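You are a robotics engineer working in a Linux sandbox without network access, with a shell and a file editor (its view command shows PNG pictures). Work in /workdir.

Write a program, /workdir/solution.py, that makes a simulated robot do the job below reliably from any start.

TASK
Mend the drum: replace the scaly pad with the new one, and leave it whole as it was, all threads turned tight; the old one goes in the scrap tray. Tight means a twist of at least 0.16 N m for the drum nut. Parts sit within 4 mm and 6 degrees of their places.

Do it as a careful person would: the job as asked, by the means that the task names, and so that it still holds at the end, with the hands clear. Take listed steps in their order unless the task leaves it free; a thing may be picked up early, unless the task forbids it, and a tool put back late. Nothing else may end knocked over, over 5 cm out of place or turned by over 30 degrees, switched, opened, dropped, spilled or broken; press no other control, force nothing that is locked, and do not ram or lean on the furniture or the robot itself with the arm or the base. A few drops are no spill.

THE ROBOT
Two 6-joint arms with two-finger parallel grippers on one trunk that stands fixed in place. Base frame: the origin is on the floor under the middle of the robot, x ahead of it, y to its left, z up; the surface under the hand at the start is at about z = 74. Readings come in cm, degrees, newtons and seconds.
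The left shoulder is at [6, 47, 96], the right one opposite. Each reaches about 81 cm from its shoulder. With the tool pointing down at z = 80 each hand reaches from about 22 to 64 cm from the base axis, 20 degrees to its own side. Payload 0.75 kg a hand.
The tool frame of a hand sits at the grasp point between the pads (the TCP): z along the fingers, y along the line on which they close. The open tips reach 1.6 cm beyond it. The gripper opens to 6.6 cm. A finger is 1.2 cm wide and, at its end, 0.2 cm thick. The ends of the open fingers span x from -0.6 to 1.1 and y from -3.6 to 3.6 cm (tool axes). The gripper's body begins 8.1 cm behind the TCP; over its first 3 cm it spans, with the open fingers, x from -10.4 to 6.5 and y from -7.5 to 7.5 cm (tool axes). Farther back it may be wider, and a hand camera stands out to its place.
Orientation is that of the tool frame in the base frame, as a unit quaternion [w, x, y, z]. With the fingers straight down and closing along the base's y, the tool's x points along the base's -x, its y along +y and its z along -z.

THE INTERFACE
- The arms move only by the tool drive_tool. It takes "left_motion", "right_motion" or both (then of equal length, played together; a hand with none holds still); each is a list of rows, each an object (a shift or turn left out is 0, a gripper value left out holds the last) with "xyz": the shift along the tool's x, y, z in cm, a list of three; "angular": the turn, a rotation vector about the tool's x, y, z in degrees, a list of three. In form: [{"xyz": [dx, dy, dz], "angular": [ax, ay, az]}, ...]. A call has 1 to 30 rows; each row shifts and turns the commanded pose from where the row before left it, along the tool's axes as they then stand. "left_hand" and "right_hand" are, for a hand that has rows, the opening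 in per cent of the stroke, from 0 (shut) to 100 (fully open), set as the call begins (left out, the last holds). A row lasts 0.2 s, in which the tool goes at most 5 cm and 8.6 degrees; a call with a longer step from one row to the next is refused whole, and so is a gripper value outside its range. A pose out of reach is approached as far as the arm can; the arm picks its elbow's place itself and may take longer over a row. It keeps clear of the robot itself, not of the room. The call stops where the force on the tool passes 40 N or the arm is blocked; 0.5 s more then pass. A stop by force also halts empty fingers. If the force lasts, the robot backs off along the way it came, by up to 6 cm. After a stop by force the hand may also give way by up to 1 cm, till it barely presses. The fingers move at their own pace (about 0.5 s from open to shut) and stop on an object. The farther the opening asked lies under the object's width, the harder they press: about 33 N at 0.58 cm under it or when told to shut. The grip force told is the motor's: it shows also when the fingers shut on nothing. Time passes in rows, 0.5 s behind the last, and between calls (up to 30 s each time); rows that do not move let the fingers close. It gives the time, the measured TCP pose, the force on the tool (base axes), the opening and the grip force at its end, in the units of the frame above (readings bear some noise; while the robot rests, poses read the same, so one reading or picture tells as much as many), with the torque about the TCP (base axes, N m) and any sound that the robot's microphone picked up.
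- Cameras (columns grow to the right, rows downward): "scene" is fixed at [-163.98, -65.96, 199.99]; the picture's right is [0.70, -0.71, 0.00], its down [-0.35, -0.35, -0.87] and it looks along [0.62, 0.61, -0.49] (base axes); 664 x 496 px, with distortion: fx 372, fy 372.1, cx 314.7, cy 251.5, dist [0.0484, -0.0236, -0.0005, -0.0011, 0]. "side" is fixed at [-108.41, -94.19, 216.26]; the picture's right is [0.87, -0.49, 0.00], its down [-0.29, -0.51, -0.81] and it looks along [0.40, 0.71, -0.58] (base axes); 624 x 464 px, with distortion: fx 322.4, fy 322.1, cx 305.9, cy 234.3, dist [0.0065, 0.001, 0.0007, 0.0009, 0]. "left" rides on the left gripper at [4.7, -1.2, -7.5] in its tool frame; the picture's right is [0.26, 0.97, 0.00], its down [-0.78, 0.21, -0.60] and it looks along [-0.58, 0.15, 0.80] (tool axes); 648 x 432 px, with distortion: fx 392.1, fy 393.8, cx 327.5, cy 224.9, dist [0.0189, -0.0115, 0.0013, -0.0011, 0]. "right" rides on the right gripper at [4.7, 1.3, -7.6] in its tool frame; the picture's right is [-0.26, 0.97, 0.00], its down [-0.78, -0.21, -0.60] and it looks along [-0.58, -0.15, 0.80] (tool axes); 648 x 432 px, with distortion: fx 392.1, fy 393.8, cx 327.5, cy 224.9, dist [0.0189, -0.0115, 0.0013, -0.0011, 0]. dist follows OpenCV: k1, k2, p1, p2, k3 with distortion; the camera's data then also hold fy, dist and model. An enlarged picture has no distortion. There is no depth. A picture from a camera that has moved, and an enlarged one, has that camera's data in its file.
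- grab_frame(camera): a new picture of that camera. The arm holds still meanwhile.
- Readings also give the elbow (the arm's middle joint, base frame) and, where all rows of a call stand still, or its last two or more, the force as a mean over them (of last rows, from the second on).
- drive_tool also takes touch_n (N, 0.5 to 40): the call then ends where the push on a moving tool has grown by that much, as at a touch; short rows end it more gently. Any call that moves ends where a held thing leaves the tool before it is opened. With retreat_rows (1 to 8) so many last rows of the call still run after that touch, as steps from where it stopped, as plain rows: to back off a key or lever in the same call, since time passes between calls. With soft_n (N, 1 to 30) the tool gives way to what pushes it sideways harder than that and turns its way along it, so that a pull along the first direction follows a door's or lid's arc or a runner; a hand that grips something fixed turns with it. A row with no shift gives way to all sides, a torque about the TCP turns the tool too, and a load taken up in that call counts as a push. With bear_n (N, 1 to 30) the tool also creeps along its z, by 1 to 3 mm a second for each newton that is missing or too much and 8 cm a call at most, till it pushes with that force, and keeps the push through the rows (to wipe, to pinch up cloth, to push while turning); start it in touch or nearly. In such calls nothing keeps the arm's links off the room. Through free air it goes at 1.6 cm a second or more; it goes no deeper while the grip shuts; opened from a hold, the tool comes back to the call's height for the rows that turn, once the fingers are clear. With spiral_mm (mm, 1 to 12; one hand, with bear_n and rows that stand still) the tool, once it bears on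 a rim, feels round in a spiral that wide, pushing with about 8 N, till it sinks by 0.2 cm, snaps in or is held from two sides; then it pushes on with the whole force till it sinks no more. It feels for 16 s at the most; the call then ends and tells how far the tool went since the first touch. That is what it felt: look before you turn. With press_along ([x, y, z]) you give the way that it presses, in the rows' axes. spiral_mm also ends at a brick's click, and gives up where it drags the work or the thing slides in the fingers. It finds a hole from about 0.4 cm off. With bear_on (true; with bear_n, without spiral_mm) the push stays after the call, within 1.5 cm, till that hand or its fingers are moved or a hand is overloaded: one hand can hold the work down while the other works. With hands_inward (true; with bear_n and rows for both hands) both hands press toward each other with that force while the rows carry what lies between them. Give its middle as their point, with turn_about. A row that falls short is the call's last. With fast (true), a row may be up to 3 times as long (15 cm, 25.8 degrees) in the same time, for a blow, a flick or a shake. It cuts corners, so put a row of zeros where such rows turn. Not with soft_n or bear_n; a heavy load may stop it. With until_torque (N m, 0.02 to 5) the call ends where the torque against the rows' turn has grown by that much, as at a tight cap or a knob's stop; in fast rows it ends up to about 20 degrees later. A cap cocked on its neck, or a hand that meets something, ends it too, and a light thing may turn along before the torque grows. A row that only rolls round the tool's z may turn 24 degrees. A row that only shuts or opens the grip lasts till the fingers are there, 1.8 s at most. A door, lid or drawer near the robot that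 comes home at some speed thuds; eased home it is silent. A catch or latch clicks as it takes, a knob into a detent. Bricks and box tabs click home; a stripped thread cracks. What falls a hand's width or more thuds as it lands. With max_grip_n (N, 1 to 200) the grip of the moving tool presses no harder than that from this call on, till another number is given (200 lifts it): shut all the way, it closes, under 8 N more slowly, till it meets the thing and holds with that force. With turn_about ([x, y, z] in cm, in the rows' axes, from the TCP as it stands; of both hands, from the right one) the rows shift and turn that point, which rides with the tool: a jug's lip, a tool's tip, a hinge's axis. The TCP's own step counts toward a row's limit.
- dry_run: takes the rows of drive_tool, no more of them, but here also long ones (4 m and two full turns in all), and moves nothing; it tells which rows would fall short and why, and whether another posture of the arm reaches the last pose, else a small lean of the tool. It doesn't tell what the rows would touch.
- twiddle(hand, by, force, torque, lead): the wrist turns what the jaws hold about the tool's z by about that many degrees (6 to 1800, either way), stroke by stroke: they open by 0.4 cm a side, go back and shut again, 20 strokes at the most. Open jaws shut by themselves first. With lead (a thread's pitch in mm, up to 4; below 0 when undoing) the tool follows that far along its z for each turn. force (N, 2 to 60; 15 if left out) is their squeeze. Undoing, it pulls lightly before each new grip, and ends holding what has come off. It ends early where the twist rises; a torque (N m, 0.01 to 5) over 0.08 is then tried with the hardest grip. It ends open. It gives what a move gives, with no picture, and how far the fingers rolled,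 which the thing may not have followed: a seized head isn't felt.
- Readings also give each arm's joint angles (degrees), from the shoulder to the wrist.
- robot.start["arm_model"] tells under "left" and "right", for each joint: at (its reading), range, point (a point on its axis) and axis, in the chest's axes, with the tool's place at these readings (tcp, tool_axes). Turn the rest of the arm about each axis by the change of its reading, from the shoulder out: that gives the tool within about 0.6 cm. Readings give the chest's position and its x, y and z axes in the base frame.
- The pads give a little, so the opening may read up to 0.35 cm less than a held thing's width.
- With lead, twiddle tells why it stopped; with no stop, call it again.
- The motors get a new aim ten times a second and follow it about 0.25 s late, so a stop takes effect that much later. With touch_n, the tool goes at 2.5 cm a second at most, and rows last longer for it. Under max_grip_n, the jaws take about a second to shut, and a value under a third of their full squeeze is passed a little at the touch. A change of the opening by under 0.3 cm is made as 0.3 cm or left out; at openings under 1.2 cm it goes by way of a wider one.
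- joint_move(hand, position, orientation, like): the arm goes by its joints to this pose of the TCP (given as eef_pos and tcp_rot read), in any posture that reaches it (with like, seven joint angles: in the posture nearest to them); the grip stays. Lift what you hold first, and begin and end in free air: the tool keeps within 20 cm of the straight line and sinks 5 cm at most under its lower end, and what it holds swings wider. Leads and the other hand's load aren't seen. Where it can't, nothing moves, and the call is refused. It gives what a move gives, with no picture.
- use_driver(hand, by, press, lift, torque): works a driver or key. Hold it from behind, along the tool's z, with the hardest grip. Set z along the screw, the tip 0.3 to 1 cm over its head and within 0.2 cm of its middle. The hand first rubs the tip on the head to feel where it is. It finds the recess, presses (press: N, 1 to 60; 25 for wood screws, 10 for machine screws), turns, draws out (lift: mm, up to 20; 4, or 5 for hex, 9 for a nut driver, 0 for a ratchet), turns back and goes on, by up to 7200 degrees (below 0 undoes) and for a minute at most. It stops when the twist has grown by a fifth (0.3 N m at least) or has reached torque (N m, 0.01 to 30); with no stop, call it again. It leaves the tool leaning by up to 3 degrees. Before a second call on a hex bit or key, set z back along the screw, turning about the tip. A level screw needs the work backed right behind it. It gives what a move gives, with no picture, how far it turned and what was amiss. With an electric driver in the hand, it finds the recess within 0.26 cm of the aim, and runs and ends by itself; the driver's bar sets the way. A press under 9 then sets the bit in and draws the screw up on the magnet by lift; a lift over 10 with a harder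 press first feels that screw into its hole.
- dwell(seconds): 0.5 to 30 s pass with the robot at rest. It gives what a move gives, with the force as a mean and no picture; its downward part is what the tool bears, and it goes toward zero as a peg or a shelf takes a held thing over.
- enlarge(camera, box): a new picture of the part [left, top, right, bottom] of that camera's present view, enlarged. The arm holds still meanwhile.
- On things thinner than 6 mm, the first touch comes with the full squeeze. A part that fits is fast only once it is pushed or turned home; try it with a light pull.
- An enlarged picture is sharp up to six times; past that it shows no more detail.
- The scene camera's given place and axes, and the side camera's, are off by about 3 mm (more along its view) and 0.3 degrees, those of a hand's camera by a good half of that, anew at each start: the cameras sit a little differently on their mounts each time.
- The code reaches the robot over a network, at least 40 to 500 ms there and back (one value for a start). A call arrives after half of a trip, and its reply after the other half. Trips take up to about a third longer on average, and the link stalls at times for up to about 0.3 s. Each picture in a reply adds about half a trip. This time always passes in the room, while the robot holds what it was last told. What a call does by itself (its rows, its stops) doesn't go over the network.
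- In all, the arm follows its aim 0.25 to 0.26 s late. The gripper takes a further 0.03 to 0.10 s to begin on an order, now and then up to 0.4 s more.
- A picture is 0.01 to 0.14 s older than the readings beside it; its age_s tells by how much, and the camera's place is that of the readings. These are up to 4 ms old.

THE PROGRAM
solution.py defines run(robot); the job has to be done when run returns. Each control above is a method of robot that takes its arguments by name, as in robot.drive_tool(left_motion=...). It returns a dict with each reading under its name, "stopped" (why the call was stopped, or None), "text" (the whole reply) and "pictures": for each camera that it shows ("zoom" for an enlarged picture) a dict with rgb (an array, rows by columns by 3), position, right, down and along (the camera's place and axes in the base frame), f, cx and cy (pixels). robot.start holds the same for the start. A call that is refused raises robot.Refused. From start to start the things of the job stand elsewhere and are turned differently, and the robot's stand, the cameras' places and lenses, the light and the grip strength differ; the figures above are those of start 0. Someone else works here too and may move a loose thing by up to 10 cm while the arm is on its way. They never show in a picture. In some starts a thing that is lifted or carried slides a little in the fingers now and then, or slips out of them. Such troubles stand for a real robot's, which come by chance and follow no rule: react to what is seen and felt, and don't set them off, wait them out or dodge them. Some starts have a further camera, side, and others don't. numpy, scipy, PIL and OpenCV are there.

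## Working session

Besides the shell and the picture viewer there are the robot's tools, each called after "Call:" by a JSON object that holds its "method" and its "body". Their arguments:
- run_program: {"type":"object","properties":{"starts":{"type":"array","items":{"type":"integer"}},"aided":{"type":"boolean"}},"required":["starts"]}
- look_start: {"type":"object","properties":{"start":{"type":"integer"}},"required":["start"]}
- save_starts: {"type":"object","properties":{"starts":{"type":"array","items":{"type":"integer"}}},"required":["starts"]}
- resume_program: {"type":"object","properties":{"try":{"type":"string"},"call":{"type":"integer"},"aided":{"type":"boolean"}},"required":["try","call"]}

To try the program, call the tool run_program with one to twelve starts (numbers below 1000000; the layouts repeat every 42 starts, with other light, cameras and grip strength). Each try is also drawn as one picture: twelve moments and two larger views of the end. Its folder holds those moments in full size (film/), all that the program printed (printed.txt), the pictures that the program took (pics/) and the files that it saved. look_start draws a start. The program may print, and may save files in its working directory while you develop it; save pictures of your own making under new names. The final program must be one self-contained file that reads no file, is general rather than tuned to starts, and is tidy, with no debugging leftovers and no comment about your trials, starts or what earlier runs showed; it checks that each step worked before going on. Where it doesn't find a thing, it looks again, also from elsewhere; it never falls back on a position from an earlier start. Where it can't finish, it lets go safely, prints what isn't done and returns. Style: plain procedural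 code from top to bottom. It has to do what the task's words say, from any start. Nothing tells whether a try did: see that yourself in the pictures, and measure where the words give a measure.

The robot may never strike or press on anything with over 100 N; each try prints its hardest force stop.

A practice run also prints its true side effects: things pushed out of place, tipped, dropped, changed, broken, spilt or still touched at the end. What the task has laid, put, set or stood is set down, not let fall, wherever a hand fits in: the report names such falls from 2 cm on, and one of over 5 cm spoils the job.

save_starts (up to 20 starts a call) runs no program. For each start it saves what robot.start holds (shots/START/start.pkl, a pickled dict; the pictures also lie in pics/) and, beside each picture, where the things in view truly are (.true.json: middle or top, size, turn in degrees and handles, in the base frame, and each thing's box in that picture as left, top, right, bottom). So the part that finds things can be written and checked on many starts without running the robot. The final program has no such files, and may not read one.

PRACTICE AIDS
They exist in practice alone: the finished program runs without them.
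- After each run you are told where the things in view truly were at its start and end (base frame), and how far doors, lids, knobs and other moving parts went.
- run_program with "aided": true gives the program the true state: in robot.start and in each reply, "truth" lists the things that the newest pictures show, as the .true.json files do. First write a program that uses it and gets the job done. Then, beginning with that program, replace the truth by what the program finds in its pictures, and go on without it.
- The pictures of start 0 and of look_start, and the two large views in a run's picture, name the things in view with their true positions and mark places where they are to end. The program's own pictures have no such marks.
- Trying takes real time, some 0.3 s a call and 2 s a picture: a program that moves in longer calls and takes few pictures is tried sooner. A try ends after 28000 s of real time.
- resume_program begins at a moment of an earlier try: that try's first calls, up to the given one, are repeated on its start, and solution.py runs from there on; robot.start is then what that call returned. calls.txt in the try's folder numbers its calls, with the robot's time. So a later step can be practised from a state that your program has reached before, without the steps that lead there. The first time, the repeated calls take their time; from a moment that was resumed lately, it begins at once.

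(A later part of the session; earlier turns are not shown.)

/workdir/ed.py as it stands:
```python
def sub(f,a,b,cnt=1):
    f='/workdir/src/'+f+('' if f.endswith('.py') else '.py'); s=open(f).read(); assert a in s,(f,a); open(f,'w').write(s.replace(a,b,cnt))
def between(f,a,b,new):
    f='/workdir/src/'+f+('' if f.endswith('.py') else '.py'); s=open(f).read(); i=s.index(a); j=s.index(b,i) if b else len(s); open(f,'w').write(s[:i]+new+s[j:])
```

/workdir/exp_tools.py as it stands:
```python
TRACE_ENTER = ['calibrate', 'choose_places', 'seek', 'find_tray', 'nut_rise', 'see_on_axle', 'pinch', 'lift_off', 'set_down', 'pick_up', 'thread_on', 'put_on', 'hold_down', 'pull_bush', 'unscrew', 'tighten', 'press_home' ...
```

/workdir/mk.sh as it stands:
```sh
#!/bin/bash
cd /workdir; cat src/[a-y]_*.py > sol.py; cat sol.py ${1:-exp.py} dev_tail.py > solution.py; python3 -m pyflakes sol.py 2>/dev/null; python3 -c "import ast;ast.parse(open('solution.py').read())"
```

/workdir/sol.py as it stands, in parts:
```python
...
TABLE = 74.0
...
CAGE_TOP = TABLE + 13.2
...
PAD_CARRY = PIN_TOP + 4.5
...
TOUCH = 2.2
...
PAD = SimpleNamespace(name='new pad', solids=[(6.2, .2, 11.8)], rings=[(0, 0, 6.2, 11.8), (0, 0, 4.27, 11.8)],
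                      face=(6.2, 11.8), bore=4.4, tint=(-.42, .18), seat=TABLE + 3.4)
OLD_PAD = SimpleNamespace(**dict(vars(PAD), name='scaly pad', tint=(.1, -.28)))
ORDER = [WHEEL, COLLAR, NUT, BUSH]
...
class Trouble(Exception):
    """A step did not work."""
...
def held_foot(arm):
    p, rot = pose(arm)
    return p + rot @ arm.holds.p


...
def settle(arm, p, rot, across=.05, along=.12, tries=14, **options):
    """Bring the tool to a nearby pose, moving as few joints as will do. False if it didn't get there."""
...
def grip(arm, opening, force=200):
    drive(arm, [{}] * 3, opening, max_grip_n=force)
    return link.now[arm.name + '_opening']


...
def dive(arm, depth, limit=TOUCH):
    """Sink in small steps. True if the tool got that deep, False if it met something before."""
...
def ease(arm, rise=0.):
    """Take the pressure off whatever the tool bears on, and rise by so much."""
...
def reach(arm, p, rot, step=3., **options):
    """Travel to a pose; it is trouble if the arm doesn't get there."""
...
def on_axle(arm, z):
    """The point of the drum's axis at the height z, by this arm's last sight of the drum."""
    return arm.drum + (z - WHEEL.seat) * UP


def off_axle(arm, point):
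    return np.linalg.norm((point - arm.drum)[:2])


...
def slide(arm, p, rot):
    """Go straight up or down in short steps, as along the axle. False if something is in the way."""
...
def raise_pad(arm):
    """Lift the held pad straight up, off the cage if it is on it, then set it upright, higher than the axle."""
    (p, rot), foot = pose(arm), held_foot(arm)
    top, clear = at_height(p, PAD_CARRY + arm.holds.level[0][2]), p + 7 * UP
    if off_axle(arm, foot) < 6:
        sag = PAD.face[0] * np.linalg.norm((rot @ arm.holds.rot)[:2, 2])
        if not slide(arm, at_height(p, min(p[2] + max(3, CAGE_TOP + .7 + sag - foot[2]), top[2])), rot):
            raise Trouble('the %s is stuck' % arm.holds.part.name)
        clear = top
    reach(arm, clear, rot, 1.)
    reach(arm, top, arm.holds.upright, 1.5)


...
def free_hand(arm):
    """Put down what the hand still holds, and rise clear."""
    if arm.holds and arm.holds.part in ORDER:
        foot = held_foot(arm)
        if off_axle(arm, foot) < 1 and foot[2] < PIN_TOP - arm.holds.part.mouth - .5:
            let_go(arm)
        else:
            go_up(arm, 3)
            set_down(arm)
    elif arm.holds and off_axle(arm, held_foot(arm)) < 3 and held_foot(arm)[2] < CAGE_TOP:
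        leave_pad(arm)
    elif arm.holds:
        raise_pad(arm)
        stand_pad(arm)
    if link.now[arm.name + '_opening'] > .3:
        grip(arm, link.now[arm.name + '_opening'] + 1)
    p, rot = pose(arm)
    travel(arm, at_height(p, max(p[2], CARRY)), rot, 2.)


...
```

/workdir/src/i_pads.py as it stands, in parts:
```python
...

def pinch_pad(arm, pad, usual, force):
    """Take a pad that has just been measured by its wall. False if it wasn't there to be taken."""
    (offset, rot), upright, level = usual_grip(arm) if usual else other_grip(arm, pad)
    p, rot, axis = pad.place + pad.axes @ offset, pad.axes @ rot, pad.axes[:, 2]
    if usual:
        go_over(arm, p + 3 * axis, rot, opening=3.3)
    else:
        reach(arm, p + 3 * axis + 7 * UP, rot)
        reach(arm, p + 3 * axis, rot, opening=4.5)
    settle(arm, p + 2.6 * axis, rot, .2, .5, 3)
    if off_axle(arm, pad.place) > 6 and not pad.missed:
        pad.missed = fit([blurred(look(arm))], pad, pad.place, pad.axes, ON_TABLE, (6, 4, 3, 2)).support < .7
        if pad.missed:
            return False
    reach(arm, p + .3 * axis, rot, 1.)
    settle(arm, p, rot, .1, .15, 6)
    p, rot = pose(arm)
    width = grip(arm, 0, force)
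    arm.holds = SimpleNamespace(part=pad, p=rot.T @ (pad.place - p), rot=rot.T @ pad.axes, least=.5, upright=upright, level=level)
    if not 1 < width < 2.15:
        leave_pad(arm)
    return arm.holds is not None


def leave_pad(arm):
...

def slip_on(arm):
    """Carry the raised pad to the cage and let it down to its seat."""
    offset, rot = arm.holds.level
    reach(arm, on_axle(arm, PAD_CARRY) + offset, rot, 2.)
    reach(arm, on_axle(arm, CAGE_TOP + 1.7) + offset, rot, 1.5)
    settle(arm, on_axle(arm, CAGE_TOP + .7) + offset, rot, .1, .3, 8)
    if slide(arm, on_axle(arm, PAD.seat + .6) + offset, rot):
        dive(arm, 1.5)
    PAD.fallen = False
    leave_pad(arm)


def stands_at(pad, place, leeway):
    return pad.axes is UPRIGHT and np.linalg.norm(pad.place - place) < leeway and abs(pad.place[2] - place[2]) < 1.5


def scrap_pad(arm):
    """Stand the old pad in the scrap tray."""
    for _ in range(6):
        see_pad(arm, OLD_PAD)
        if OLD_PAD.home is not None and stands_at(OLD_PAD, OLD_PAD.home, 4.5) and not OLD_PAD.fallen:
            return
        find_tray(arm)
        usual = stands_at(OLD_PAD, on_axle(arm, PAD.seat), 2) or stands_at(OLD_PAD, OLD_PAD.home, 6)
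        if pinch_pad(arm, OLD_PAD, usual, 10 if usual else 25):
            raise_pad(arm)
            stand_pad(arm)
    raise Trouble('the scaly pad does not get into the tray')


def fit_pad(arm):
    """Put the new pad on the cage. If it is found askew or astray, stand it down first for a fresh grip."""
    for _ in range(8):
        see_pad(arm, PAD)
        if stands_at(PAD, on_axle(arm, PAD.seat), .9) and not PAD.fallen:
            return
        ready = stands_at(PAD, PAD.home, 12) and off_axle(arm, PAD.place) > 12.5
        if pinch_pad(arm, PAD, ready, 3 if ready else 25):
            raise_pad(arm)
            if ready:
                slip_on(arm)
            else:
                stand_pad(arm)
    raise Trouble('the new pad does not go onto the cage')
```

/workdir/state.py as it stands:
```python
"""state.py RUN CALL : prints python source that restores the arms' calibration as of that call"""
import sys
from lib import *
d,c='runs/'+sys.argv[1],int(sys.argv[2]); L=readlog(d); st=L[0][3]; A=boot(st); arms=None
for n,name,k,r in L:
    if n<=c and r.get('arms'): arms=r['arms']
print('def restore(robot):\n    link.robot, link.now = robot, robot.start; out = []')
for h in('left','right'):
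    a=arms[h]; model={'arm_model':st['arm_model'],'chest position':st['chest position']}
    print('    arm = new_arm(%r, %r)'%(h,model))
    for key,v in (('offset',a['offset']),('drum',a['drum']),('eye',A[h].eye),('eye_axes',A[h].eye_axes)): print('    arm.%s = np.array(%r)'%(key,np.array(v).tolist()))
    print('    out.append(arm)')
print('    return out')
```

Call:
{"method": "resume_program", "body": {"try": "049_start59", "call": 312, "aided": true}}

```text
start 59: the program ran to its end; ended at 1471 s after 606 calls; force stops 0; side effects: none; picture: runs/052_start59/film.png
truly, at the start (base frame, cm): new pad middle [43.5, 27.9, 81.2], turned -29.0 degrees; end wheel middle [41.5, -6.0, 90.0], turned -90.0 degrees; drum nut middle [41.5, -6.0, 93.1], turned -90.0 degrees; scaly pad middle [41.5, -6.0, 83.4], turned -90.0 degrees; scrap top [41.0, -32.5, 75.6], turned -90.0 degrees; drum cage middle [41.5, -6.0, 85.5], turned -90.0 degrees; drum kit board middle [37.0, -6.0, 75.5], turned -90.0 degrees; scrap tray middle [41.0, -32.5, 76.9], turned -90.0 degrees
truly, at the end (base frame, cm): new pad middle [42.4, 28.4, 81.2], turned -21.0 degrees; end wheel middle [48.2, -59.9, 75.4], turned -154.0 degrees; thrust collar middle [37.7, -51.3, 74.5], turned -144.0 degrees; drum nut middle [33.9, -64.5, 74.7], turned -63.0 degrees; axle bush middle [33.4, -56.7, 74.9], turned -159.0 degrees; scaly pad middle [41.1, -32.7, 81.6], turned -86.0 degrees; scrap top [41.0, -32.5, 75.6], turned -90.0 degrees; scrap tray middle [41.0, -32.5, 76.9], turned -90.0 degrees; drum cage middle [41.5, -6.0, 85.5], turned -90.0 degrees

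force 10 (0, 3) pitch 45: over [ 0.33  0.09 -0.13] t 2 op 1.16 | off [0.3 0.1] dive False -0.2 load 2.6 soft [ 0.22 -0.16  0.2 ] t 3 op 1.24 | -0.8 0.1 0.8 1.3 0.7 1.5 0.9 end [ 0.12 -0.04 -0.09] t 1 op 1.96 | z 83.5 
force 10 (1.7, 10) pitch 45: over [ 0.22 -0.01 -0.09] t 0 op 1.00 | off [0.  0.1] dive False 0.0 load 2.6 soft [ 0.04 -0.27  0.35] t 3 op 1.68 | 0.5 1.6 0.0 1.7 1.3 1.9 2.1 end [ 0.15 -0.24  0.18] t 3 op 1.84 | z 83.6 
force 14 (0, 3) pitch 45: over [ 0.34  0.13 -0.2 ] t 1 op 0.92 | off [-0.2 -0.2] dive False -0.3 load 3.4 soft [ 0.11 -0.18  0.16] t 4 op 1.20 | -1.4 0.3 1.2 2.0 1.2 1.8 2.2 end [ 0.13 -0.01  0.  ] t 3 op 1.86 | z 83.6 
force 14 (1.7, 14) pitch 45: over [ 0.06  0.09 -0.09] t 2 op 0.96 | off [-0.1  0.2] dive False 0.0 load 2.8 soft [-0.01 -0.18  0.46] t 3 op 1.68 | 1.4 -0.4 1.4 1.6 1.1 2.2 3.4 end [ 0.12 -0.15  0.33] t 3 op 1.86 | z 84.3 
force 10 (0, 3) pitch 45: over [ 0.26 -0.09 -0.01] t 1 op 0.98 | off [-0.1  0. ] dive False -0.2 load 2.8 soft [ 0.19 -0.14  0.09] t 2 op 1.04 | 5.1 -1.4 0.7 1.4 1.1 1.1 1.9 end [ 0.27 -0.18  0.1 ] t 3 op 1.86 | z 83.6 
force 10 (1.7, 10) pitch 45: over [ 0.25  0.04 -0.15] t 0 op 1.06 | off [0.1 0.2] dive False -0.3 load 2.4 soft [ 0.18 -0.11  0.31] t 2 op 1.72 | 0.6 1.0 0.8 1.3 1.5 1.5 1.9 end [ 0.15 -0.1   0.28] t 2 op 1.84 | z 83.6 
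force 8 (0, 3) pitch 45: over [ 0.17 -0.04  0.01] t 1 op 1.16 | off [0.  0.2] dive False -0.3 load 2.6 soft [ 0.09 -0.38  0.38] t 4 op 1.20 | -0.5 -1.2 0.9 1.6 1.5 1.4 1.7 end [ 0.17 -0.18  0.09] t 3 op 1.86 | z 83.6 
force 8 (1.7, 8) pitch 45: over [ 0.19  0.16 -0.23] t 1 op 1.16 | off [0.2 0.2] dive False -0.4 load 3.7 soft [-0.   -0.14  0.69] t 4 op 1.72 | -1.1 0.5 1.0 2.7 2.7 2.4 2.0 end [ 0.13 -0.03  0.45] t 3 op 1.88 | z 84.1 calls 606 clock 1470.5 cpu 8
```

```bash
cd /workdir && sed -i 's/^TRIALS = .*/TRIALS = [(9, (1.6, 3))] * 4 + [(9, (1.5, 3))] * 3 + [(9, (1.6, 4))] * 2/' b5.py && python3 mkexp.py 049_start59 312 b5.py | tail -1
```

```text
CompletedProcess(args=['./mk.sh', 'exp1.py'], returncode=0, stdout='', stderr='')
```

Call:
{"method": "resume_program", "body": {"try": "049_start59", "call": 312, "aided": true}}

```text
start 59: the program ran to its end; ended at 1596 s after 680 calls; force stops 0; side effects: none; picture: runs/053_start59/film.png
truly, at the start (base frame, cm): new pad middle [43.5, 27.9, 81.2], turned -29.0 degrees; end wheel middle [41.5, -6.0, 90.0], turned -90.0 degrees; drum nut middle [41.5, -6.0, 93.1], turned -90.0 degrees; scaly pad middle [41.5, -6.0, 83.4], turned -90.0 degrees; scrap top [41.0, -32.5, 75.6], turned -90.0 degrees; drum cage middle [41.5, -6.0, 85.5], turned -90.0 degrees; drum kit board middle [37.0, -6.0, 75.5], turned -90.0 degrees; scrap tray middle [41.0, -32.5, 76.9], turned -90.0 degrees
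truly, at the end (base frame, cm): new pad middle [42.8, 28.4, 81.2], turned -46.0 degrees; end wheel middle [48.2, -59.9, 75.4], turned -154.0 degrees; thrust collar middle [37.7, -51.3, 74.5], turned -144.0 degrees; drum nut middle [33.9, -64.5, 74.7], turned -63.0 degrees; axle bush middle [33.4, -56.7, 74.9], turned -159.0 degrees; scaly pad middle [41.1, -32.7, 81.6], turned -86.0 degrees; scrap top [41.0, -32.5, 75.6], turned -90.0 degrees; scrap tray middle [41.0, -32.5, 76.9], turned -90.0 degrees; drum cage middle [41.5, -6.0, 85.5], turned -90.0 degrees

force 9 (1.6, 3) pitch 45: over [ 0.3   0.22 -0.23] t 2 op 1.26 | off [0.1 0.3] dive False -0.3 load 2.4 soft [ 0.1  -0.22  0.5 ] t 4 op 1.64 | -0.4 0.6 1.5 2.3 4.4 0.8 1.7 end [ 0.28 -0.03  0.07] t 3 op 2.06 | z 83.6 
force 9 (1.6, 3) pitch 45: over [ 0.33  0.08 -0.15] t 1 op 1.16 | off [0.2 0.2] dive False -0.0 load 3.1 soft [ 0.1  -0.2   0.48] t 2 op 1.52 | 1.2 -1.2 0.5 1.5 1.8 0.9 1.7 end [ 0.23 -0.13  0.36] t 3 op 1.92 | z 83.6 
force 9 (1.6, 3) pitch 45: over [ 0.27  0.25 -0.21] t 1 op 1.22 | off [0.3 0.2] dive False -0.1 load 2.5 soft [ 0.06 -0.12  0.41] t 2 op 1.64 | 0.2 0.2 1.2 1.7 0.6 2.4 1.5 end [ 0.14 -0.07  0.29] t 3 op 1.92 | z 84.3 
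force 9 (1.6, 3) pitch 45: over [ 0.36 -0.1  -0.08] t 1 op 1.08 | off [0.  0.1] dive False -0.2 load 2.2 soft [ 0.13 -0.3   0.52] t 4 op 1.64 | -1.1 0.6 0.6 1.8 1.5 1.4 1.8 end [ 0.21 -0.18  0.31] t 3 op 1.92 | z 84.2 
force 9 (1.5, 3) pitch 45: over [ 0.12  0.08 -0.09] t 0 op 1.10 | off [0.2 0.3] dive False -0.2 load 2.6 soft [-0.05 -0.13  0.49] t 2 op 1.56 | -2.2 0.2 0.8 1.4 1.7 2.2 1.1 end [ 0.18 -0.18  0.48] t 3 op 1.88 | z 83.7 
force 9 (1.5, 3) pitch 45: over [ 0.36  0.07 -0.09] t 1 op 1.06 | off [0.2 0.2] dive False -0.3 load 2.3 soft [ 0.13 -0.21  0.51] t 3 op 1.56 | -0.6 1.0 0.4 0.9 0.8 1.8 2.3 end [ 0.23 -0.17  0.22] t 3 op 1.90 | z 84.5 
force 9 (1.5, 3) pitch 45: over [ 0.28 -0.   -0.13] t 1 op 1.06 | off [0.1 0.2] dive False -0.1 load 2.6 soft [ 0.03 -0.25  0.54] t 3 op 1.52 | 1.6 0.0 -0.6 1.3 0.2 1.8 1.7 end [ 0.26 -0.14  0.31] t 3 op 1.88 | z 84.0 
force 9 (1.6, 4) pitch 45: over [ 0.13 -0.02 -0.05] t 0 op 1.06 | off [0.1 0.2] dive False -0.1 load 2.2 soft [-0.02 -0.15  0.63] t 3 op 1.64 | 1.2 1.9 1.8 1.3 1.2 1.9 2.3 end [ 0.15 -0.17  0.47] t 3 op 1.86 | z 83.7 
force 9 (1.6, 4) pitch 45: over [ 0.07  0.11 -0.06] t 0 op 1.08 | off [0.1 0.3] dive False -0.2 load 2.7 soft [-0.02 -0.19  0.53] t 3 op 1.62 | 1.2 -2.1 1.8 0.8 1.1 1.4 2.3 end [ 0.09 -0.06  0.27] t 3 op 1.88 | z 84.3 calls 680 clock 1595.3 cpu 8
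```

```bash
cd /workdir && grep -h "grip \[left,0,\(25\|10\|9\|14\|8\)\]" runs/04[3-9]*/notes.txt runs/05*/notes.txt | awk '{print $4,$6,$8}' | sort | tr '\n' ';'; echo; grep -h "grip \[right,0,\(25\|10\)\]" runs/04[3-9]*/notes.txt | awk '{print $4,$6,$8}' | sort | tr '\n' ';'
```

```text
[left,0,10] 1.76 7.70;[left,0,10] 1.76 9.20;[left,0,10] 1.84 7.40;[left,0,10] 1.86 9.00;[left,0,10] 1.92 8.60;[left,0,14] 1.64 11.10;[left,0,14] 1.68 11.80;[left,0,25] 1.36 26.90;[left,0,25] 1.43 20.30;[left,0,25] 1.47 27.80;[left,0,25] 1.48 29.90;[left,0,25] 1.54 22.10;[left,0,25] 1.83 20.40;[left,0,25] 1.86 22.80;[left,0,25] 2.00 22.20;[left,0,8] 1.76 5.90;[left,0,8] 1.78 5.10;[left,0,9] 1.64 6.20;[left,0,9] 1.68 6.90;[left,0,9] 1.72 7.60;[left,0,9] 1.72 9.50;[left,0,9] 1.74 8.60;[left,0,9] 1.76 5.70;[left,0,9] 1.78 5.70;[left,0,9] 1.82 5.50;[left,0,9] 1.92 6.30;
[right,0,10] 1.69 8.20;[right,0,10] 1.74 7.90;[right,0,10] 1.76 9.20;[right,0,10] 1.77 8.30;[right,0,10] 1.77 8.60;[right,0,10] 1.78 8.80;[right,0,10] 1.79 8.90;[right,0,10] 1.81 8.80;[right,0,10] 1.82 10.00;[right,0,10] 1.84 8.60;[right,0,10] 1.84 9.00;[right,0,10] 1.85 9.90;[right,0,10] 1.86 8.00;[right,0,10] 1.86 8.70;[right,0,10] 1.86 9.40;[right,0,10] 1.86 9.50;[right,0,10] 1.87 9.40;[right,0,10] 1.87 9.70;[right,0,10] 1.88 9.40;[right,0,10] 1.88 9.60;[right,0,10] 1.89 7.60;[right,0,10] 1.89 7.70;[right,0,10] 1.89 7.80;[right,0,10] 1.89 7.80;[right,0,10] 1.89 8.20;[right,0,10] 1.89 8.90;[right,0,10] 1.89 9.00;[right,0,10] 1.89 9.00;[right,0,10] 1.89 9.10;[right,0,10] 1.89 9.30;[right,0,10] 1.89 9.30;[right,0,10] 1.89 9.60;[right,0,10] 1.89 9.80;[right,0,10] 1.90 8.40;[right,0,10] 1.90 8.90;[right,0,10] 1.90 9.00;[right,0,10] 1.90 9.20;[right,0,10] 1.90 9.40;[right,0,10] 1.90 9.70;[right,0,10] 1.91 10.10;[right,0,10] 1.91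 7.80;[right,0,10] 1.91 8.40;[right,0,10] 1.92 7.50;[right,0,10] 1.92 7.50;[right,0,10] 1.92 7.50;[right,0,10] 1.92 7.80;[right,0,10] 1.92 8.10;[right,0,10] 1.92 8.60;[right,0,10] 1.93 8.90;[right,0,10] 1.94 9.00;[right,0,10] 1.95 8.00;[right,0,10] 1.95 8.60;[right,0,10] 1.96 9.10;[right,0,10] 1.98 8.10;[right,0,10] 2.07 7.30;[right,0,10] 2.07 7.80;[right,0,10] 2.10 8.50;[right,0,10] 2.13 8.50;[right,0,10] 2.16 8.10;[right,0,10] 2.24 8.40;[right,0,25] 1.35 23.30;[right,0,25] 1.47 18.70;[right,0,25] 1.48 20.60;[right,0,25] 1.50 21.30;[right,0,25] 1.55 16.50;[right,0,25] 1.60 21.20;[right,0,25] 1.76 21.90;
```

```bash
cd /workdir && cat > /tmp/e.py <<'EOF'
from ed import *
sub('i_pads','''def pinch_pad(arm, pad, usual, force):
    """Take a pad that has just been measured by its wall. False if it wasn't there to be taken."""''','''def pinch_pad(arm, pad, usual):
    """Take a pad that has just been measured by its wall. False if it wasn't there to be taken."""''')
sub('i_pads','''    width = grip(arm, 0, force)
''','''    width = grip(arm, 0, pad.squeeze if off_axle(arm, pad.place) < 6 else 9 if usual else 25)
''')
sub('i_pads','if not 1 < width < 2.15:','if not 1 < width < 2.3:')
between('i_pads','def slip_on(arm):','def stands_at','''def slip_on(arm):
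    """Carry the raised pad to the cage and let it down to its seat. The firm grip that keeps it from swinging
    also squashes its bore, so that grip is relaxed once the cage's rim steadies the pad."""
    offset, rot = arm.holds.level
    reach(arm, on_axle(arm, PAD_CARRY) + offset, rot, 2.)
    reach(arm, on_axle(arm, CAGE_TOP + 1.7) + offset, rot, 1.5)
    settle(arm, on_axle(arm, CAGE_TOP + .7) + offset, rot, .1, .3, 8)
    dive(arm, 2.)
    ease(arm)
    grip(arm, 1.6, 3)
    if slide(arm, on_axle(arm, PAD.seat + .4) + offset, rot):
        dive(arm, 1.5, 1.5 * TOUCH)
    if held_foot(arm)[2] > PAD.seat + 2:
        raise Trouble('the new pad catches on the cage')
    PAD.fallen = False
    leave_pad(arm)


''')
sub('i_pads','pinch_pad(arm, OLD_PAD, usual, 10 if usual else 25)','pinch_pad(arm, OLD_PAD, usual)')
sub('i_pads','pinch_pad(arm, PAD, ready, 3 if ready else 25)','pinch_pad(arm, PAD, ready)')
sub('a_head',"face=(6.2, 11.8), bore=4.4, tint=(-.42, .18), seat=TABLE + 3.4)","face=(6.2, 11.8), bore=4.4, tint=(-.42, .18), seat=TABLE + 3.4, squeeze=4)")
sub('a_head',"name='scaly pad', tint=(.1, -.28)))","name='scaly pad', tint=(.1, -.28), squeeze=10))")
sub('j_job',"held_foot(arm)[2] < CAGE_TOP:","held_foot(arm)[2] < PAD.seat + 2:")
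EOF
cat ed.py; PYTHONPATH=. python3 /tmp/e.py; grep -n "def slip_on" -A22 src/i_pads.py
```

```text
def sub(f,a,b,cnt=1):
    f='/workdir/src/'+f+('' if f.endswith('.py') else '.py'); s=open(f).read(); assert a in s,(f,a); open(f,'w').write(s.replace(a,b,cnt))
def between(f,a,b,new):
    f='/workdir/src/'+f+('' if f.endswith('.py') else '.py'); s=open(f).read(); i=s.index(a); j=s.index(b,i) if b else len(s); open(f,'w').write(s[:i]+new+s[j:])
204:def slip_on(arm):
205-    """Carry the raised pad to the cage and let it down to its seat. The firm grip that keeps it from swinging
206-    also squashes its bore, so that grip is relaxed once the cage's rim steadies the pad."""
207-    offset, rot = arm.holds.level
208-    reach(arm, on_axle(arm, PAD_CARRY) + offset, rot, 2.)
209-    reach(arm, on_axle(arm, CAGE_TOP + 1.7) + offset, rot, 1.5)
210-    settle(arm, on_axle(arm, CAGE_TOP + .7) + offset, rot, .1, .3, 8)
211-    dive(arm, 2.)
212-    ease(arm)
213-    grip(arm, 1.6, 3)
214-    if slide(arm, on_axle(arm, PAD.seat + .4) + offset, rot):
215-        dive(arm, 1.5, 1.5 * TOUCH)
216-    if held_foot(arm)[2] > PAD.seat + 2:
217-        raise Trouble('the new pad catches on the cage')
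218-    PAD.fallen = False
219-    leave_pad(arm)
220-
221-
222-def stands_at(pad, place, leeway):
223-    return pad.axes is UPRIGHT and np.linalg.norm(pad.place - place) < leeway and abs(pad.place[2] - place[2]) < 1.5
224-
225-
226-def scrap_pad(arm):
```

```bash
cd /workdir && cat > /tmp/e.py <<'EOF'
from ed import *
sub('i_pads','''            raise Trouble('the %s is stuck' % arm.holds.part.name)
''','''            leave_pad(arm)
            raise Trouble('a pad is stuck on the cage')
''')
EOF
PYTHONPATH=. python3 /tmp/e.py; ./mk.sh
```

```text
(no output)
```

Call:
{"method": "run_program", "body": {"starts": [59,62,33,143,67,68,69,70,71,72,73,74], "aided": true}}

```text
start 59: the program ran to its end; ended at 1103 s after 707 calls; force stops 0; side effects: none; picture: runs/054_start59/film.png
truly, at the start (base frame, cm): new pad middle [43.5, 27.9, 81.2], turned -29.0 degrees; end wheel middle [41.5, -6.0, 90.0], turned -90.0 degrees; drum nut middle [41.5, -6.0, 93.1], turned -90.0 degrees; scaly pad middle [41.5, -6.0, 83.4], turned -90.0 degrees; scrap top [41.0, -32.5, 75.6], turned -90.0 degrees; drum cage middle [41.5, -6.0, 85.5], turned -90.0 degrees; drum kit board middle [37.0, -6.0, 75.5], turned -90.0 degrees; scrap tray middle [41.0, -32.5, 76.9], turned -90.0 degrees
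truly, at the end (base frame, cm): new pad middle [41.6, -6.0, 83.4], turned -30.0 degrees; end wheel middle [41.4, -6.0, 90.0], turned -90.0 degrees; drum nut middle [41.5, -6.0, 93.1], turned 30.0 degrees; scaly pad middle [41.1, -32.8, 81.6], turned -86.0 degrees; scrap top [41.0, -32.5, 75.6], turned -90.0 degrees; scrap tray middle [41.0, -32.5, 76.9], turned -90.0 degrees; drum cage middle [41.5, -6.0, 85.5], turned -92.0 degrees
The drum is mended.
calls 707 clock 1103.0 cpu 16

start 62: the program ran to its end; ended at 864 s after 691 calls; force stops 0; side effects: none; picture: runs/054_start62/film.png
truly, at the start (base frame, cm): new pad middle [50.2, 13.1, 81.2], turned -76.0 degrees; end wheel middle [41.5, -6.0, 90.0], turned -90.0 degrees; scaly pad middle [41.5, -6.0, 83.4], turned -90.0 degrees; scrap top [41.0, -32.5, 75.6], turned -90.0 degrees; drum cage middle [41.5, -6.0, 85.5], turned -90.0 degrees; drum kit board middle [37.0, -6.0, 75.5], turned -90.0 degrees; scrap tray middle [41.0, -32.5, 76.9], turned -90.0 degrees
truly, at the end (base frame, cm): new pad middle [41.4, -6.1, 83.4], turned -78.0 degrees; end wheel middle [41.5, -6.0, 90.0], turned -90.0 degrees; drum nut middle [41.5, -6.0, 93.1], turned 15.0 degrees; scaly pad middle [41.0, -33.6, 81.6], turned -88.0 degrees; scrap top [41.0, -32.5, 75.6], turned -90.0 degrees; scrap tray middle [41.0, -32.5, 76.9], turned -90.0 degrees; drum cage middle [41.5, -6.0, 85.5], turned -92.0 degrees
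The drum is mended.
calls 691 clock 864.4 cpu 17

start 33: the program ran to its end; ended at 1089 s after 705 calls; force stops 0; side effects: none; picture: runs/054_start33/film.png
truly, at the start (base frame, cm): new pad middle [36.3, 15.1, 81.2], turned 105.0 degrees; end wheel middle [36.5, -6.0, 90.0], turned -90.0 degrees; thrust collar middle [36.5, -6.0, 91.9], turned -90.0 degrees; drum nut middle [36.5, -6.0, 93.1], turned -90.0 degrees; axle bush middle [36.5, -6.0, 95.0], turned -90.0 degrees; scaly pad middle [36.5, -6.0, 83.4], turned -90.0 degrees; scrap top [36.0, -32.5, 75.6], turned -90.0 degrees; drum cage middle [36.5, -6.0, 85.5], turned -90.0 degrees; drum kit board middle [32.0, -6.0, 75.5], turned -90.0 degrees; scrap tray middle [36.0, -32.5, 76.9], turned -90.0 degrees
truly, at the end (base frame, cm): new pad middle [36.4, -6.1, 83.4], turned 100.0 degrees; end wheel middle [36.5, -6.0, 90.0], turned -100.0 degrees; drum nut middle [36.5, -6.0, 93.1], turned 67.0 degrees; scaly pad middle [36.3, -32.6, 81.6], turned -90.0 degrees; scrap top [36.0, -32.5, 75.6], turned -90.0 degrees; scrap tray middle [36.0, -32.5, 76.9], turned -90.0 degrees; drum leaflet middle [66.4, -29.9, 87.3], turned -80.0 degrees; drum cage middle [36.5, -6.0, 85.5], turned -92.0 degrees
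The drum is mended.
calls 705 clock 1088.9 cpu 18

start 143: the program ran to its end; ended at 1003 s after 751 calls; force stops 0; side effects: none; picture: runs/054_start143/film.png
truly, at the start (base frame, cm): new pad middle [43.5, 27.9, 81.2], turned -29.0 degrees; end wheel middle [41.5, -6.0, 90.0], turned -90.0 degrees; thrust collar middle [41.5, -6.0, 91.9], turned -90.0 degrees; drum nut middle [41.5, -6.0, 93.1], turned -90.0 degrees; axle bush middle [41.5, -6.0, 95.0], turned -90.0 degrees; scaly pad middle [41.5, -6.0, 83.4], turned -90.0 degrees; scrap top [41.0, -32.5, 75.6], turned -90.0 degrees; drum cage middle [41.5, -6.0, 85.5], turned -90.0 degrees; drum kit board middle [37.0, -6.0, 75.5], turned -90.0 degrees; scrap tray middle [41.0, -32.5, 76.9], turned -90.0 degrees
truly, at the end (base frame, cm): new pad middle [41.4, -6.0, 83.4], turned -30.0 degrees; end wheel middle [41.5, -6.0, 90.0], turned -91.0 degrees; drum nut middle [41.5, -6.0, 93.1], turned -4.0 degrees; axle bush middle [41.5, -6.0, 95.0], turned -88.0 degrees; scaly pad middle [40.7, -32.5, 81.6], turned -86.0 degrees; scrap top [41.0, -32.5, 75.6], turned -90.0 degrees; scrap tray middle [41.0, -32.5, 76.9], turned -90.0 degrees; drum cage middle [41.5, -6.0, 85.5], turned -92.0 degrees
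The drum is mended.
calls 751 clock 1003.1 cpu 15

start 67: the program ran to its end; ended at 1048 s after 700 calls; force stops 0; side effects: none; picture: runs/054_start67/film.png
truly, at the start (base frame, cm): new pad middle [43.6, 9.9, 81.2], turned 10.0 degrees; end wheel middle [36.5, -6.0, 90.0], turned -90.0 degrees; thrust collar middle [36.5, -6.0, 91.9], turned -90.0 degrees; drum nut middle [36.5, -6.0, 93.1], turned -90.0 degrees; scaly pad middle [36.5, -6.0, 83.4], turned -90.0 degrees; scrap top [36.0, -32.5, 75.6], turned -90.0 degrees; scrap tray middle [36.0, -32.5, 76.9], turned -90.0 degrees; drum cage middle [36.5, -6.0, 85.5], turned -90.0 degrees; drum kit board middle [32.0, -6.0, 75.5], turned -90.0 degrees; drum leaflet middle [64.8, -31.3, 87.3], turned -94.0 degrees
truly, at the end (base frame, cm): new pad middle [36.4, -5.9, 83.4], turned 5.0 degrees; end wheel middle [36.5, -6.0, 90.0], turned -90.0 degrees; scaly pad middle [36.2, -33.0, 81.6], turned -89.0 degrees; scrap top [36.0, -32.5, 75.6], turned -90.0 degrees; scrap tray middle [36.0, -32.5, 76.9], turned -90.0 degrees; drum leaflet middle [64.8, -31.3, 87.3], turned -94.0 degrees; drum cage middle [36.5, -6.0, 85.5], turned -92.0 degrees
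The drum is mended.
calls 700 clock 1047.7 cpu 15

start 68: the program ran to its end; ended at 1078 s after 666 calls; force stops 0; side effects: none; picture: runs/054_start68/film.png
truly, at the start (base frame, cm): new pad middle [46.8, 26.1, 81.2], turned 96.0 degrees; end wheel middle [46.5, 9.0, 90.0], turned -90.0 degrees; thrust collar middle [46.5, 9.0, 91.9], turned -90.0 degrees; drum nut middle [46.5, 9.0, 93.1], turned -90.0 degrees; axle bush middle [46.5, 9.0, 95.0], turned -90.0 degrees; scaly pad middle [46.5, 9.0, 83.4], turned -90.0 degrees; scrap top [46.0, -17.5, 75.6], turned -90.0 degrees; drum cage middle [46.5, 9.0, 85.5], turned -90.0 degrees; drum kit board middle [42.0, 9.0, 75.5], turned -90.0 degrees; scrap tray middle [46.0, -17.5, 76.9], turned -90.0 degrees
truly, at the end (base frame, cm): new pad middle [46.3, 9.0, 83.4], turned 92.0 degrees; end wheel middle [46.5, 9.0, 90.0], turned -89.0 degrees; thrust collar middle [46.5, 9.1, 91.9], turned -89.0 degrees; drum nut middle [46.5, 9.0, 93.1], turned 36.0 degrees; axle bush middle [46.5, 9.0, 95.0], turned -89.0 degrees; scaly pad middle [46.9, -17.5, 81.6], turned -93.0 degrees; scrap top [46.0, -17.5, 75.6], turned -90.0 degrees; scrap tray middle [46.0, -17.5, 76.9], turned -90.0 degrees; drum cage middle [46.5, 9.0, 85.5], turned -91.0 degrees
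The drum is mended.
calls 666 clock 1077.6 cpu 14

start 69: the program ran to its end; ended at 1110 s after 706 calls; force stops 0; side effects: none; picture: runs/054_start69/film.png
truly, at the start (base frame, cm): new pad middle [36.0, 32.3, 81.2], turned 16.0 degrees; end wheel middle [41.5, 4.0, 90.0], turned -90.0 degrees; scaly pad middle [41.5, 4.0, 83.4], turned -90.0 degrees; scrap top [41.0, -22.5, 75.6], turned -90.0 degrees; drum cage middle [41.5, 4.0, 85.5], turned -90.0 degrees; drum kit board middle [37.0, 4.0, 75.5], turned -90.0 degrees; scrap tray middle [41.0, -22.5, 76.9], turned -90.0 degrees
truly, at the end (base frame, cm): new pad middle [41.4, 3.9, 83.4], turned 14.0 degrees; end wheel middle [41.5, 4.0, 90.0], turned -93.0 degrees; thrust collar middle [41.5, 4.0, 91.9], turned -94.0 degrees; drum nut middle [41.5, 4.0, 93.1], turned 39.0 degrees; axle bush middle [41.5, 4.0, 95.0], turned -91.0 degrees; scaly pad middle [41.3, -22.4, 81.6], turned -90.0 degrees; scrap tray middle [41.0, -22.5, 76.9], turned -90.0 degrees; drum cage middle [41.5, 4.0, 85.5], turned -91.0 degrees
The drum is mended.
calls 706 clock 1109.6 cpu 15

start 70: the program ran to its end; ended at 1040 s after 738 calls; force stops 0; side effects: none; picture: runs/054_start70/film.png
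truly, at the start (base frame, cm): new pad middle [36.1, 30.4, 81.2], turned 113.0 degrees; end wheel middle [36.5, -1.0, 90.0], turned -90.0 degrees; scaly pad middle [36.5, -1.0, 83.4], turned -90.0 degrees; scrap top [36.0, -27.5, 75.6], turned -90.0 degrees; drum cage middle [36.5, -1.0, 85.5], turned -90.0 degrees; drum kit board middle [32.0, -1.0, 75.5], turned -90.0 degrees; scrap tray middle [36.0, -27.5, 76.9], turned -90.0 degrees
truly, at the end (base frame, cm): new pad middle [36.6, -1.0, 83.4], turned 110.0 degrees; end wheel middle [36.6, -1.0, 90.0], turned -90.0 degrees; axle bush middle [36.5, -1.0, 95.0], turned -89.0 degrees; scaly pad middle [36.1, -27.5, 81.6], turned -90.0 degrees; scrap top [36.0, -27.5, 75.6], turned -90.0 degrees; scrap tray middle [36.0, -27.5, 76.9], turned -90.0 degrees; drum leaflet middle [65.3, -23.5, 87.3], turned -84.0 degrees
The drum is mended.
calls 738 clock 1040.1 cpu 16

start 71: the program ran to its end; ended at 1160 s after 713 calls; force stops 0; side effects: none; picture: runs/054_start71/film.png
truly, at the start (base frame, cm): new pad middle [45.7, 36.6, 81.2], turned 144.0 degrees; end wheel middle [41.5, 4.0, 90.0], turned -90.0 degrees; drum nut middle [41.5, 4.0, 93.1], turned -90.0 degrees; scaly pad middle [41.5, 4.0, 83.4], turned -90.0 degrees; scrap top [41.0, -22.5, 75.6], turned -90.0 degrees; drum cage middle [41.5, 4.0, 85.5], turned -90.0 degrees; drum kit board middle [37.0, 4.0, 75.5], turned -90.0 degrees; scrap tray middle [41.0, -22.5, 76.9], turned -90.0 degrees
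truly, at the end (base frame, cm): new pad middle [41.6, 3.9, 83.4], turned 143.0 degrees; end wheel middle [41.5, 4.0, 90.0], turned -88.0 degrees; thrust collar middle [41.5, 4.0, 91.9], turned -88.0 degrees; drum nut middle [41.5, 4.0, 93.1], turned -29.0 degrees; axle bush middle [41.5, 4.0, 95.0], turned -91.0 degrees; scaly pad middle [42.4, -22.4, 81.6], turned -90.0 degrees; scrap top [41.0, -22.5, 75.6], turned -90.0 degrees; scrap tray middle [41.0, -22.5, 76.9], turned -90.0 degrees; drum cage middle [41.5, 4.0, 85.5], turned -92.0 degrees
The drum is mended.
calls 713 clock 1160.0 cpu 15

start 72: the program ran to its end; ended at 648 s after 387 calls; force stops 0; side effects: none; picture: runs/054_start72/film.png
truly, at the start (base frame, cm): new pad middle [40.6, 21.8, 81.2], turned 179.0 degrees; end wheel middle [41.5, 4.0, 90.0], turned -90.0 degrees; thrust collar middle [41.5, 4.0, 91.9], turned -90.0 degrees; drum nut middle [41.5, 4.0, 93.1], turned -90.0 degrees; axle bush middle [41.5, 4.0, 95.0], turned -90.0 degrees; scaly pad middle [41.5, 4.0, 83.4], turned -90.0 degrees; scrap top [41.0, -22.5, 75.6], turned -90.0 degrees; drum cage middle [41.5, 4.0, 85.5], turned -90.0 degrees; scrap tray middle [41.0, -22.5, 76.9], turned -90.0 degrees; drum kit board middle [37.0, 4.0, 75.5], turned -90.0 degrees
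truly, at the end (base frame, cm): new pad middle [41.5, 3.8, 83.4], turned 174.0 degrees; end wheel middle [49.2, 55.7, 75.4], turned -20.0 degrees; scaly pad middle [41.4, -22.4, 81.6], turned -85.0 degrees; scrap top [41.1, -22.7, 75.6], turned -90.0 degrees; drum cage middle [41.7, 3.8, 85.5], turned -91.0 degrees; scrap tray middle [41.1, -22.7, 76.9], turned -90.0 degrees; drum kit board middle [37.2, 3.8, 75.5], turned -90.0 degrees; drum leaflet middle [69.8, -27.0, 87.3], turned -90.0 degrees
Mishap: the drum nut slipped out of the fingers
Mishap: the new pad slipped out of the fingers
Mishap: the new pad lies where it cannot be gripped
Mishap: the new pad lies where it cannot be gripped
Mishap: the new pad lies where it cannot be gripped
Mishap: the new pad lies where it cannot be gripped
Stopped, as the new pad lies where it cannot be gripped.
Not done: fit the new pad; put back the end wheel; put back the thrust collar; put back the drum nut; tighten the drum nut; put back the axle bush
calls 387 clock 648.0 cpu 20

start 73: the program ran to its end; ended at 1329 s after 786 calls; force stops 0; side effects: none; picture: runs/054_start73/film.png
truly, at the start (base frame, cm): new pad middle [38.8, 37.6, 81.2], turned -143.0 degrees; end wheel middle [36.5, 9.0, 90.0], turned -90.0 degrees; thrust collar middle [36.5, 9.0, 91.9], turned -90.0 degrees; drum nut middle [36.5, 9.0, 93.1], turned -90.0 degrees; axle bush middle [36.5, 9.0, 95.0], turned -90.0 degrees; scaly pad middle [36.5, 9.0, 83.4], turned -90.0 degrees; scrap top [36.0, -17.5, 75.6], turned -90.0 degrees; drum cage middle [36.5, 9.0, 85.5], turned -90.0 degrees; scrap tray middle [36.0, -17.5, 76.9], turned -90.0 degrees; drum kit board middle [32.0, 9.0, 75.5], turned -90.0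 degrees
truly, at the end (base frame, cm): new pad middle [36.5, 9.0, 83.4], turned -143.0 degrees; end wheel middle [36.5, 9.0, 90.0], turned -78.0 degrees; thrust collar middle [36.5, 9.0, 91.9], turned -91.0 degrees; drum nut middle [36.5, 9.0, 93.1], turned 33.0 degrees; axle bush middle [36.5, 9.0, 95.0], turned -90.0 degrees; scaly pad middle [36.6, -17.9, 81.6], turned -87.0 degrees; scrap top [36.0, -17.5, 75.6], turned -90.0 degrees; scrap tray middle [36.0, -17.5, 76.9], turned -90.0 degrees; drum cage middle [36.5, 9.0, 85.5], turned -92.0 degrees; drum kit board middle [32.0, 9.0, 75.5], turned -90.0 degrees
The drum is mended.
calls 786 clock 1328.7 cpu 16

start 74: the program ran to its end; ended at 1023 s after 796 calls; force stops 0; side effects: none; picture: runs/054_start74/film.png
truly, at the start (base frame, cm): new pad middle [41.6, 12.2, 81.2], turned 79.0 degrees; end wheel middle [36.5, -6.0, 90.0], turned -90.0 degrees; thrust collar middle [36.5, -6.0, 91.9], turned -90.0 degrees; drum nut middle [36.5, -6.0, 93.1], turned -90.0 degrees; axle bush middle [36.5, -6.0, 95.0], turned -90.0 degrees; scaly pad middle [36.5, -6.0, 83.4], turned -90.0 degrees; scrap top [36.0, -32.5, 75.6], turned -90.0 degrees; drum cage middle [36.5, -6.0, 85.5], turned -90.0 degrees; scrap tray middle [36.0, -32.5, 76.9], turned -90.0 degrees; drum kit board middle [32.0, -6.0, 75.5], turned -90.0 degrees; drum leaflet middle [66.1, -31.6, 87.3], turned -80.0 degrees
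truly, at the end (base frame, cm): new pad middle [36.5, -6.0, 83.4], turned 78.0 degrees; end wheel middle [36.5, -5.9, 90.0], turned -93.0 degrees; scaly pad middle [35.5, -32.2, 81.6], turned -89.0 degrees; scrap top [36.0, -32.5, 75.6], turned -90.0 degrees; scrap tray middle [36.0, -32.5, 76.9], turned -90.0 degrees; drum leaflet middle [66.1, -31.6, 87.3], turned -80.0 degrees; drum cage middle [36.5, -5.9, 85.5], turned -91.0 degrees
The drum is mended.
calls 796 clock 1023.1 cpu 19
```

```bash
cd /workdir && grep -n "> fit_pad" runs/054_start72/notes.txt | head -2; awk '/> fit_pad/{f=1} f' runs/054_start72/notes.txt | head -70 | cut -c1-220
```

```text
406: 339  571.9 > fit_pad [left]
440: 365  614.2 > fit_pad [left]
 339  571.9 > fit_pad [left]
 339  571.9  > see_pad [left,new pad]
 340  573.7   travel [left,[ 30.99  25.28 112.45],M,3.00] -> True (1) miss [ 0.06  0.11 -0.99] [1.4 1.  0. ]
 341  573.7   locate_pad [_,new pad] -> <[41.17 21.96 75.13] t[-0.1 -0.1] seen 1.00 sup 0.99> (0) new pad [40.8, 21.6, 81.2] t0
 341  573.7  see_pad  -> None (2) 
 341  573.7  > pinch_pad [left,new pad,True]
 342  576.5   travel [left,[ 44.6   25.81 102.  ],M,3.00] -> True (1) miss [-0.03  0.17  0.01] [0.1 0.9 0.2]
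 343  578.2   travel [left,[44.6  25.81 90.41],M,3.00] -> True (1) miss [ 0.11 -0.24 -0.06] [-0.3 -0.1 -0.1]
 344  579.8   settle [left,[44.6  25.81 90.01],M,0.20,0.50,3] -> True (1) miss [ 0.03 -0.05 -0.03] [ 0.1 -0.9 -0.3]
 346  581.8   travel [left,[44.6  25.81 87.71],M,1.00] -> True (1) miss [-0.07 -0.08  0.11] [-0.2 -0.1 -0. ]
 347  583.2   settle [left,[44.6  25.81 87.41],M,0.10,0.15,6] -> True (1) miss [-0.05  0.05  0.03] [0.2 0.2 0.1]
 348  586.0   grip [left,0,9] -> 1.79 (1) 9.10
 348  586.0  pinch_pad  -> True (7) 
 348  586.0  > raise_pad [left]
 349  588.8   travel [left,[44.55 25.96 94.32],M,1.00] -> True (1) miss [ 0.11 -0.14  0.49] [-0.5 -0.7 -0.3]
 350  592.0   travel [left,[ 44.55  25.96 112.39],M,1.50] -> True (1) miss [ 0.06  0.17 -0.51] [0.5 0.5 0. ]
 350  592.0  raise_pad  -> None (2) 
 350  592.0  > slip_on [left]
 351  594.9   travel [left,[ 45.63   7.93 112.48],M,2.00] -> True (1) miss [-0.06 -0.2  -0.05] [ 0.6 -0.3  0.3]
 352  597.4   travel [left,[ 45.63   7.93 101.28],M,1.50] -> True (1) miss [ 0.1  -0.02  0.14] [-0.2  0.1 -0.2]
 354  600.2   settle [left,[ 45.63   7.93 100.28],M,0.10,0.30,8] -> True (2) miss [0.09 0.03 0.08] [-0.1 -0.  -0.3]
 359  606.3   dive [left,2.00] -> False (5) [46.01  8.27 99.31] load 2.6
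 361  608.8   ease [left] -> None (2) [46.03  8.31 99.27] load 0.2
 362  610.7   grip [left,1.60,3] -> 1.64 (1) 1.80
 362  610.7   > slide [left,[45.63  7.93 90.18],M]
 363  610.7     !! ['stopped in row 1 (left hand): the held thing left the tool; the commanded pose is now the measured one']
 363  611.5    x travel Trouble('the new pad slipped out of the fingers')
 363  611.5   x slide Trouble('the new pad slipped out of the fingers')
 363  611.5  x slip_on Trouble('the new pad slipped out of the fingers')
 363  611.5 x fit_pad Trouble('the new pad slipped out of the fingers')
 363  611.5 > free_hand [left]
 364  613.0  grip [left,2.35] -> 2.34 (1) 0.10
 365  614.2  travel [left,[ 45.85   8.19 102.  ],M,2.00] -> True (1) miss [ 0.13  0.03 -0.24] [ 0.2 -0.2  0.1]
 365  614.2 free_hand  -> None (2) 
 365  614.2 > fit_pad [left]
 365  614.2  > see_pad [left,new pad]
 366  616.5   travel [left,[ 32.25  12.25 114.31],M,3.00] -> True (1) miss [0.   0.07 0.12] [-0.3 -0.4 -0.2]
 367  616.5   locate_pad [_,new pad] -> <[42.2   4.03 77.43] t[-0.1  0.1] seen 1.00 sup 0.98> (0) new pad [41.5, 3.8, 83.4] t0
 368  621.4   travel [left,[ 31.98  11.97 113.55],M,3.00] -> True (1) miss [-0.12 -0.01 -0.1 ] [ 0.5  0.2 -0.1]
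 369  621.4   locate_pad [_,new pad] -> <[42.16  4.13 77.53] t[-0.  -0.1] seen 1.00 sup 0.97> (0) new pad [41.5, 3.8, 83.4] t0
 369  621.4  see_pad  -> None (4) 
 369  621.4  > pinch_pad [left,new pad,False]
 369  621.4  x pinch_pad Trouble('the new pad lies where it cannot be gripped')
 369  621.4 x fit_pad Trouble('the new pad lies where it cannot be gripped')
 369  621.4 > free_hand [left]
 370  624.9  grip [left,7.60] -> 6.60 (1) 0.00
 371  625.9  travel [left,[ 31.79  11.93 113.3 ],M,2.00] -> True (1) miss [-0. -0. -0.] [-0.   0.   0.1]
 371  625.9 free_hand  -> None (2) 
 371  625.9 > fit_pad [left]
 371  625.9  > see_pad [left,new pad]
 372  626.9   travel [left,[ 31.93  12.07 113.64],M,3.00] -> True (1) miss [-0.18  0.01  0.02] [ 0.2  0.1 -0.1]
 373  626.9   locate_pad [_,new pad] -> <[42.08  4.09 77.32] t[ 0.1 -0. ] seen 1.00 sup 0.97> (0) new pad [41.5, 3.8, 83.4] t0
 373  626.9  see_pad  -> None (2) 
 373  626.9  > pinch_pad [left,new pad,False]
 373  626.9  x pinch_pad Trouble('the new pad lies where it cannot be gripped')
 373  626.9 x fit_pad Trouble('the new pad lies where it cannot be gripped')
 373  626.9 > free_hand [left]
 374  630.6  grip [left,7.60] -> 6.60 (1) 0.10
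 375  631.6  travel [left,[ 31.78  12.12 113.83],M,2.00] -> True (1) miss [0.02 0.02 0.11] [-0.2 -0.2 -0.1]
 375  631.6 free_hand  -> None (2) 
 375  631.6 > fit_pad [left]
 375  631.6  > see_pad [left,new pad]
 376  632.6   travel [left,[ 31.87  12.04 113.44],M,3.00] -> True (1) miss [ 0.05 -0.01  0.24] [-0.4 -0.3  0. ]
 377  632.6   locate_pad [_,new pad] -> <[42.14  4.12 77.43] t[ 0.  -0.1] seen 1.00 sup 0.95> (0) new pad [41.5, 3.8, 83.4] t0
 377  632.6  see_pad  -> None (2) 
 377  632.6  > pinch_pad [left,new pad,False]
 377  632.6  x pinch_pad Trouble('the new pad lies where it cannot be gripped')
 377  632.6 x fit_pad Trouble('the new pad lies where it cannot be gripped')
 377  632.6 > free_hand [left]
 378  636.2  grip [left,7.60] -> 6.60 (1) 0.00
```

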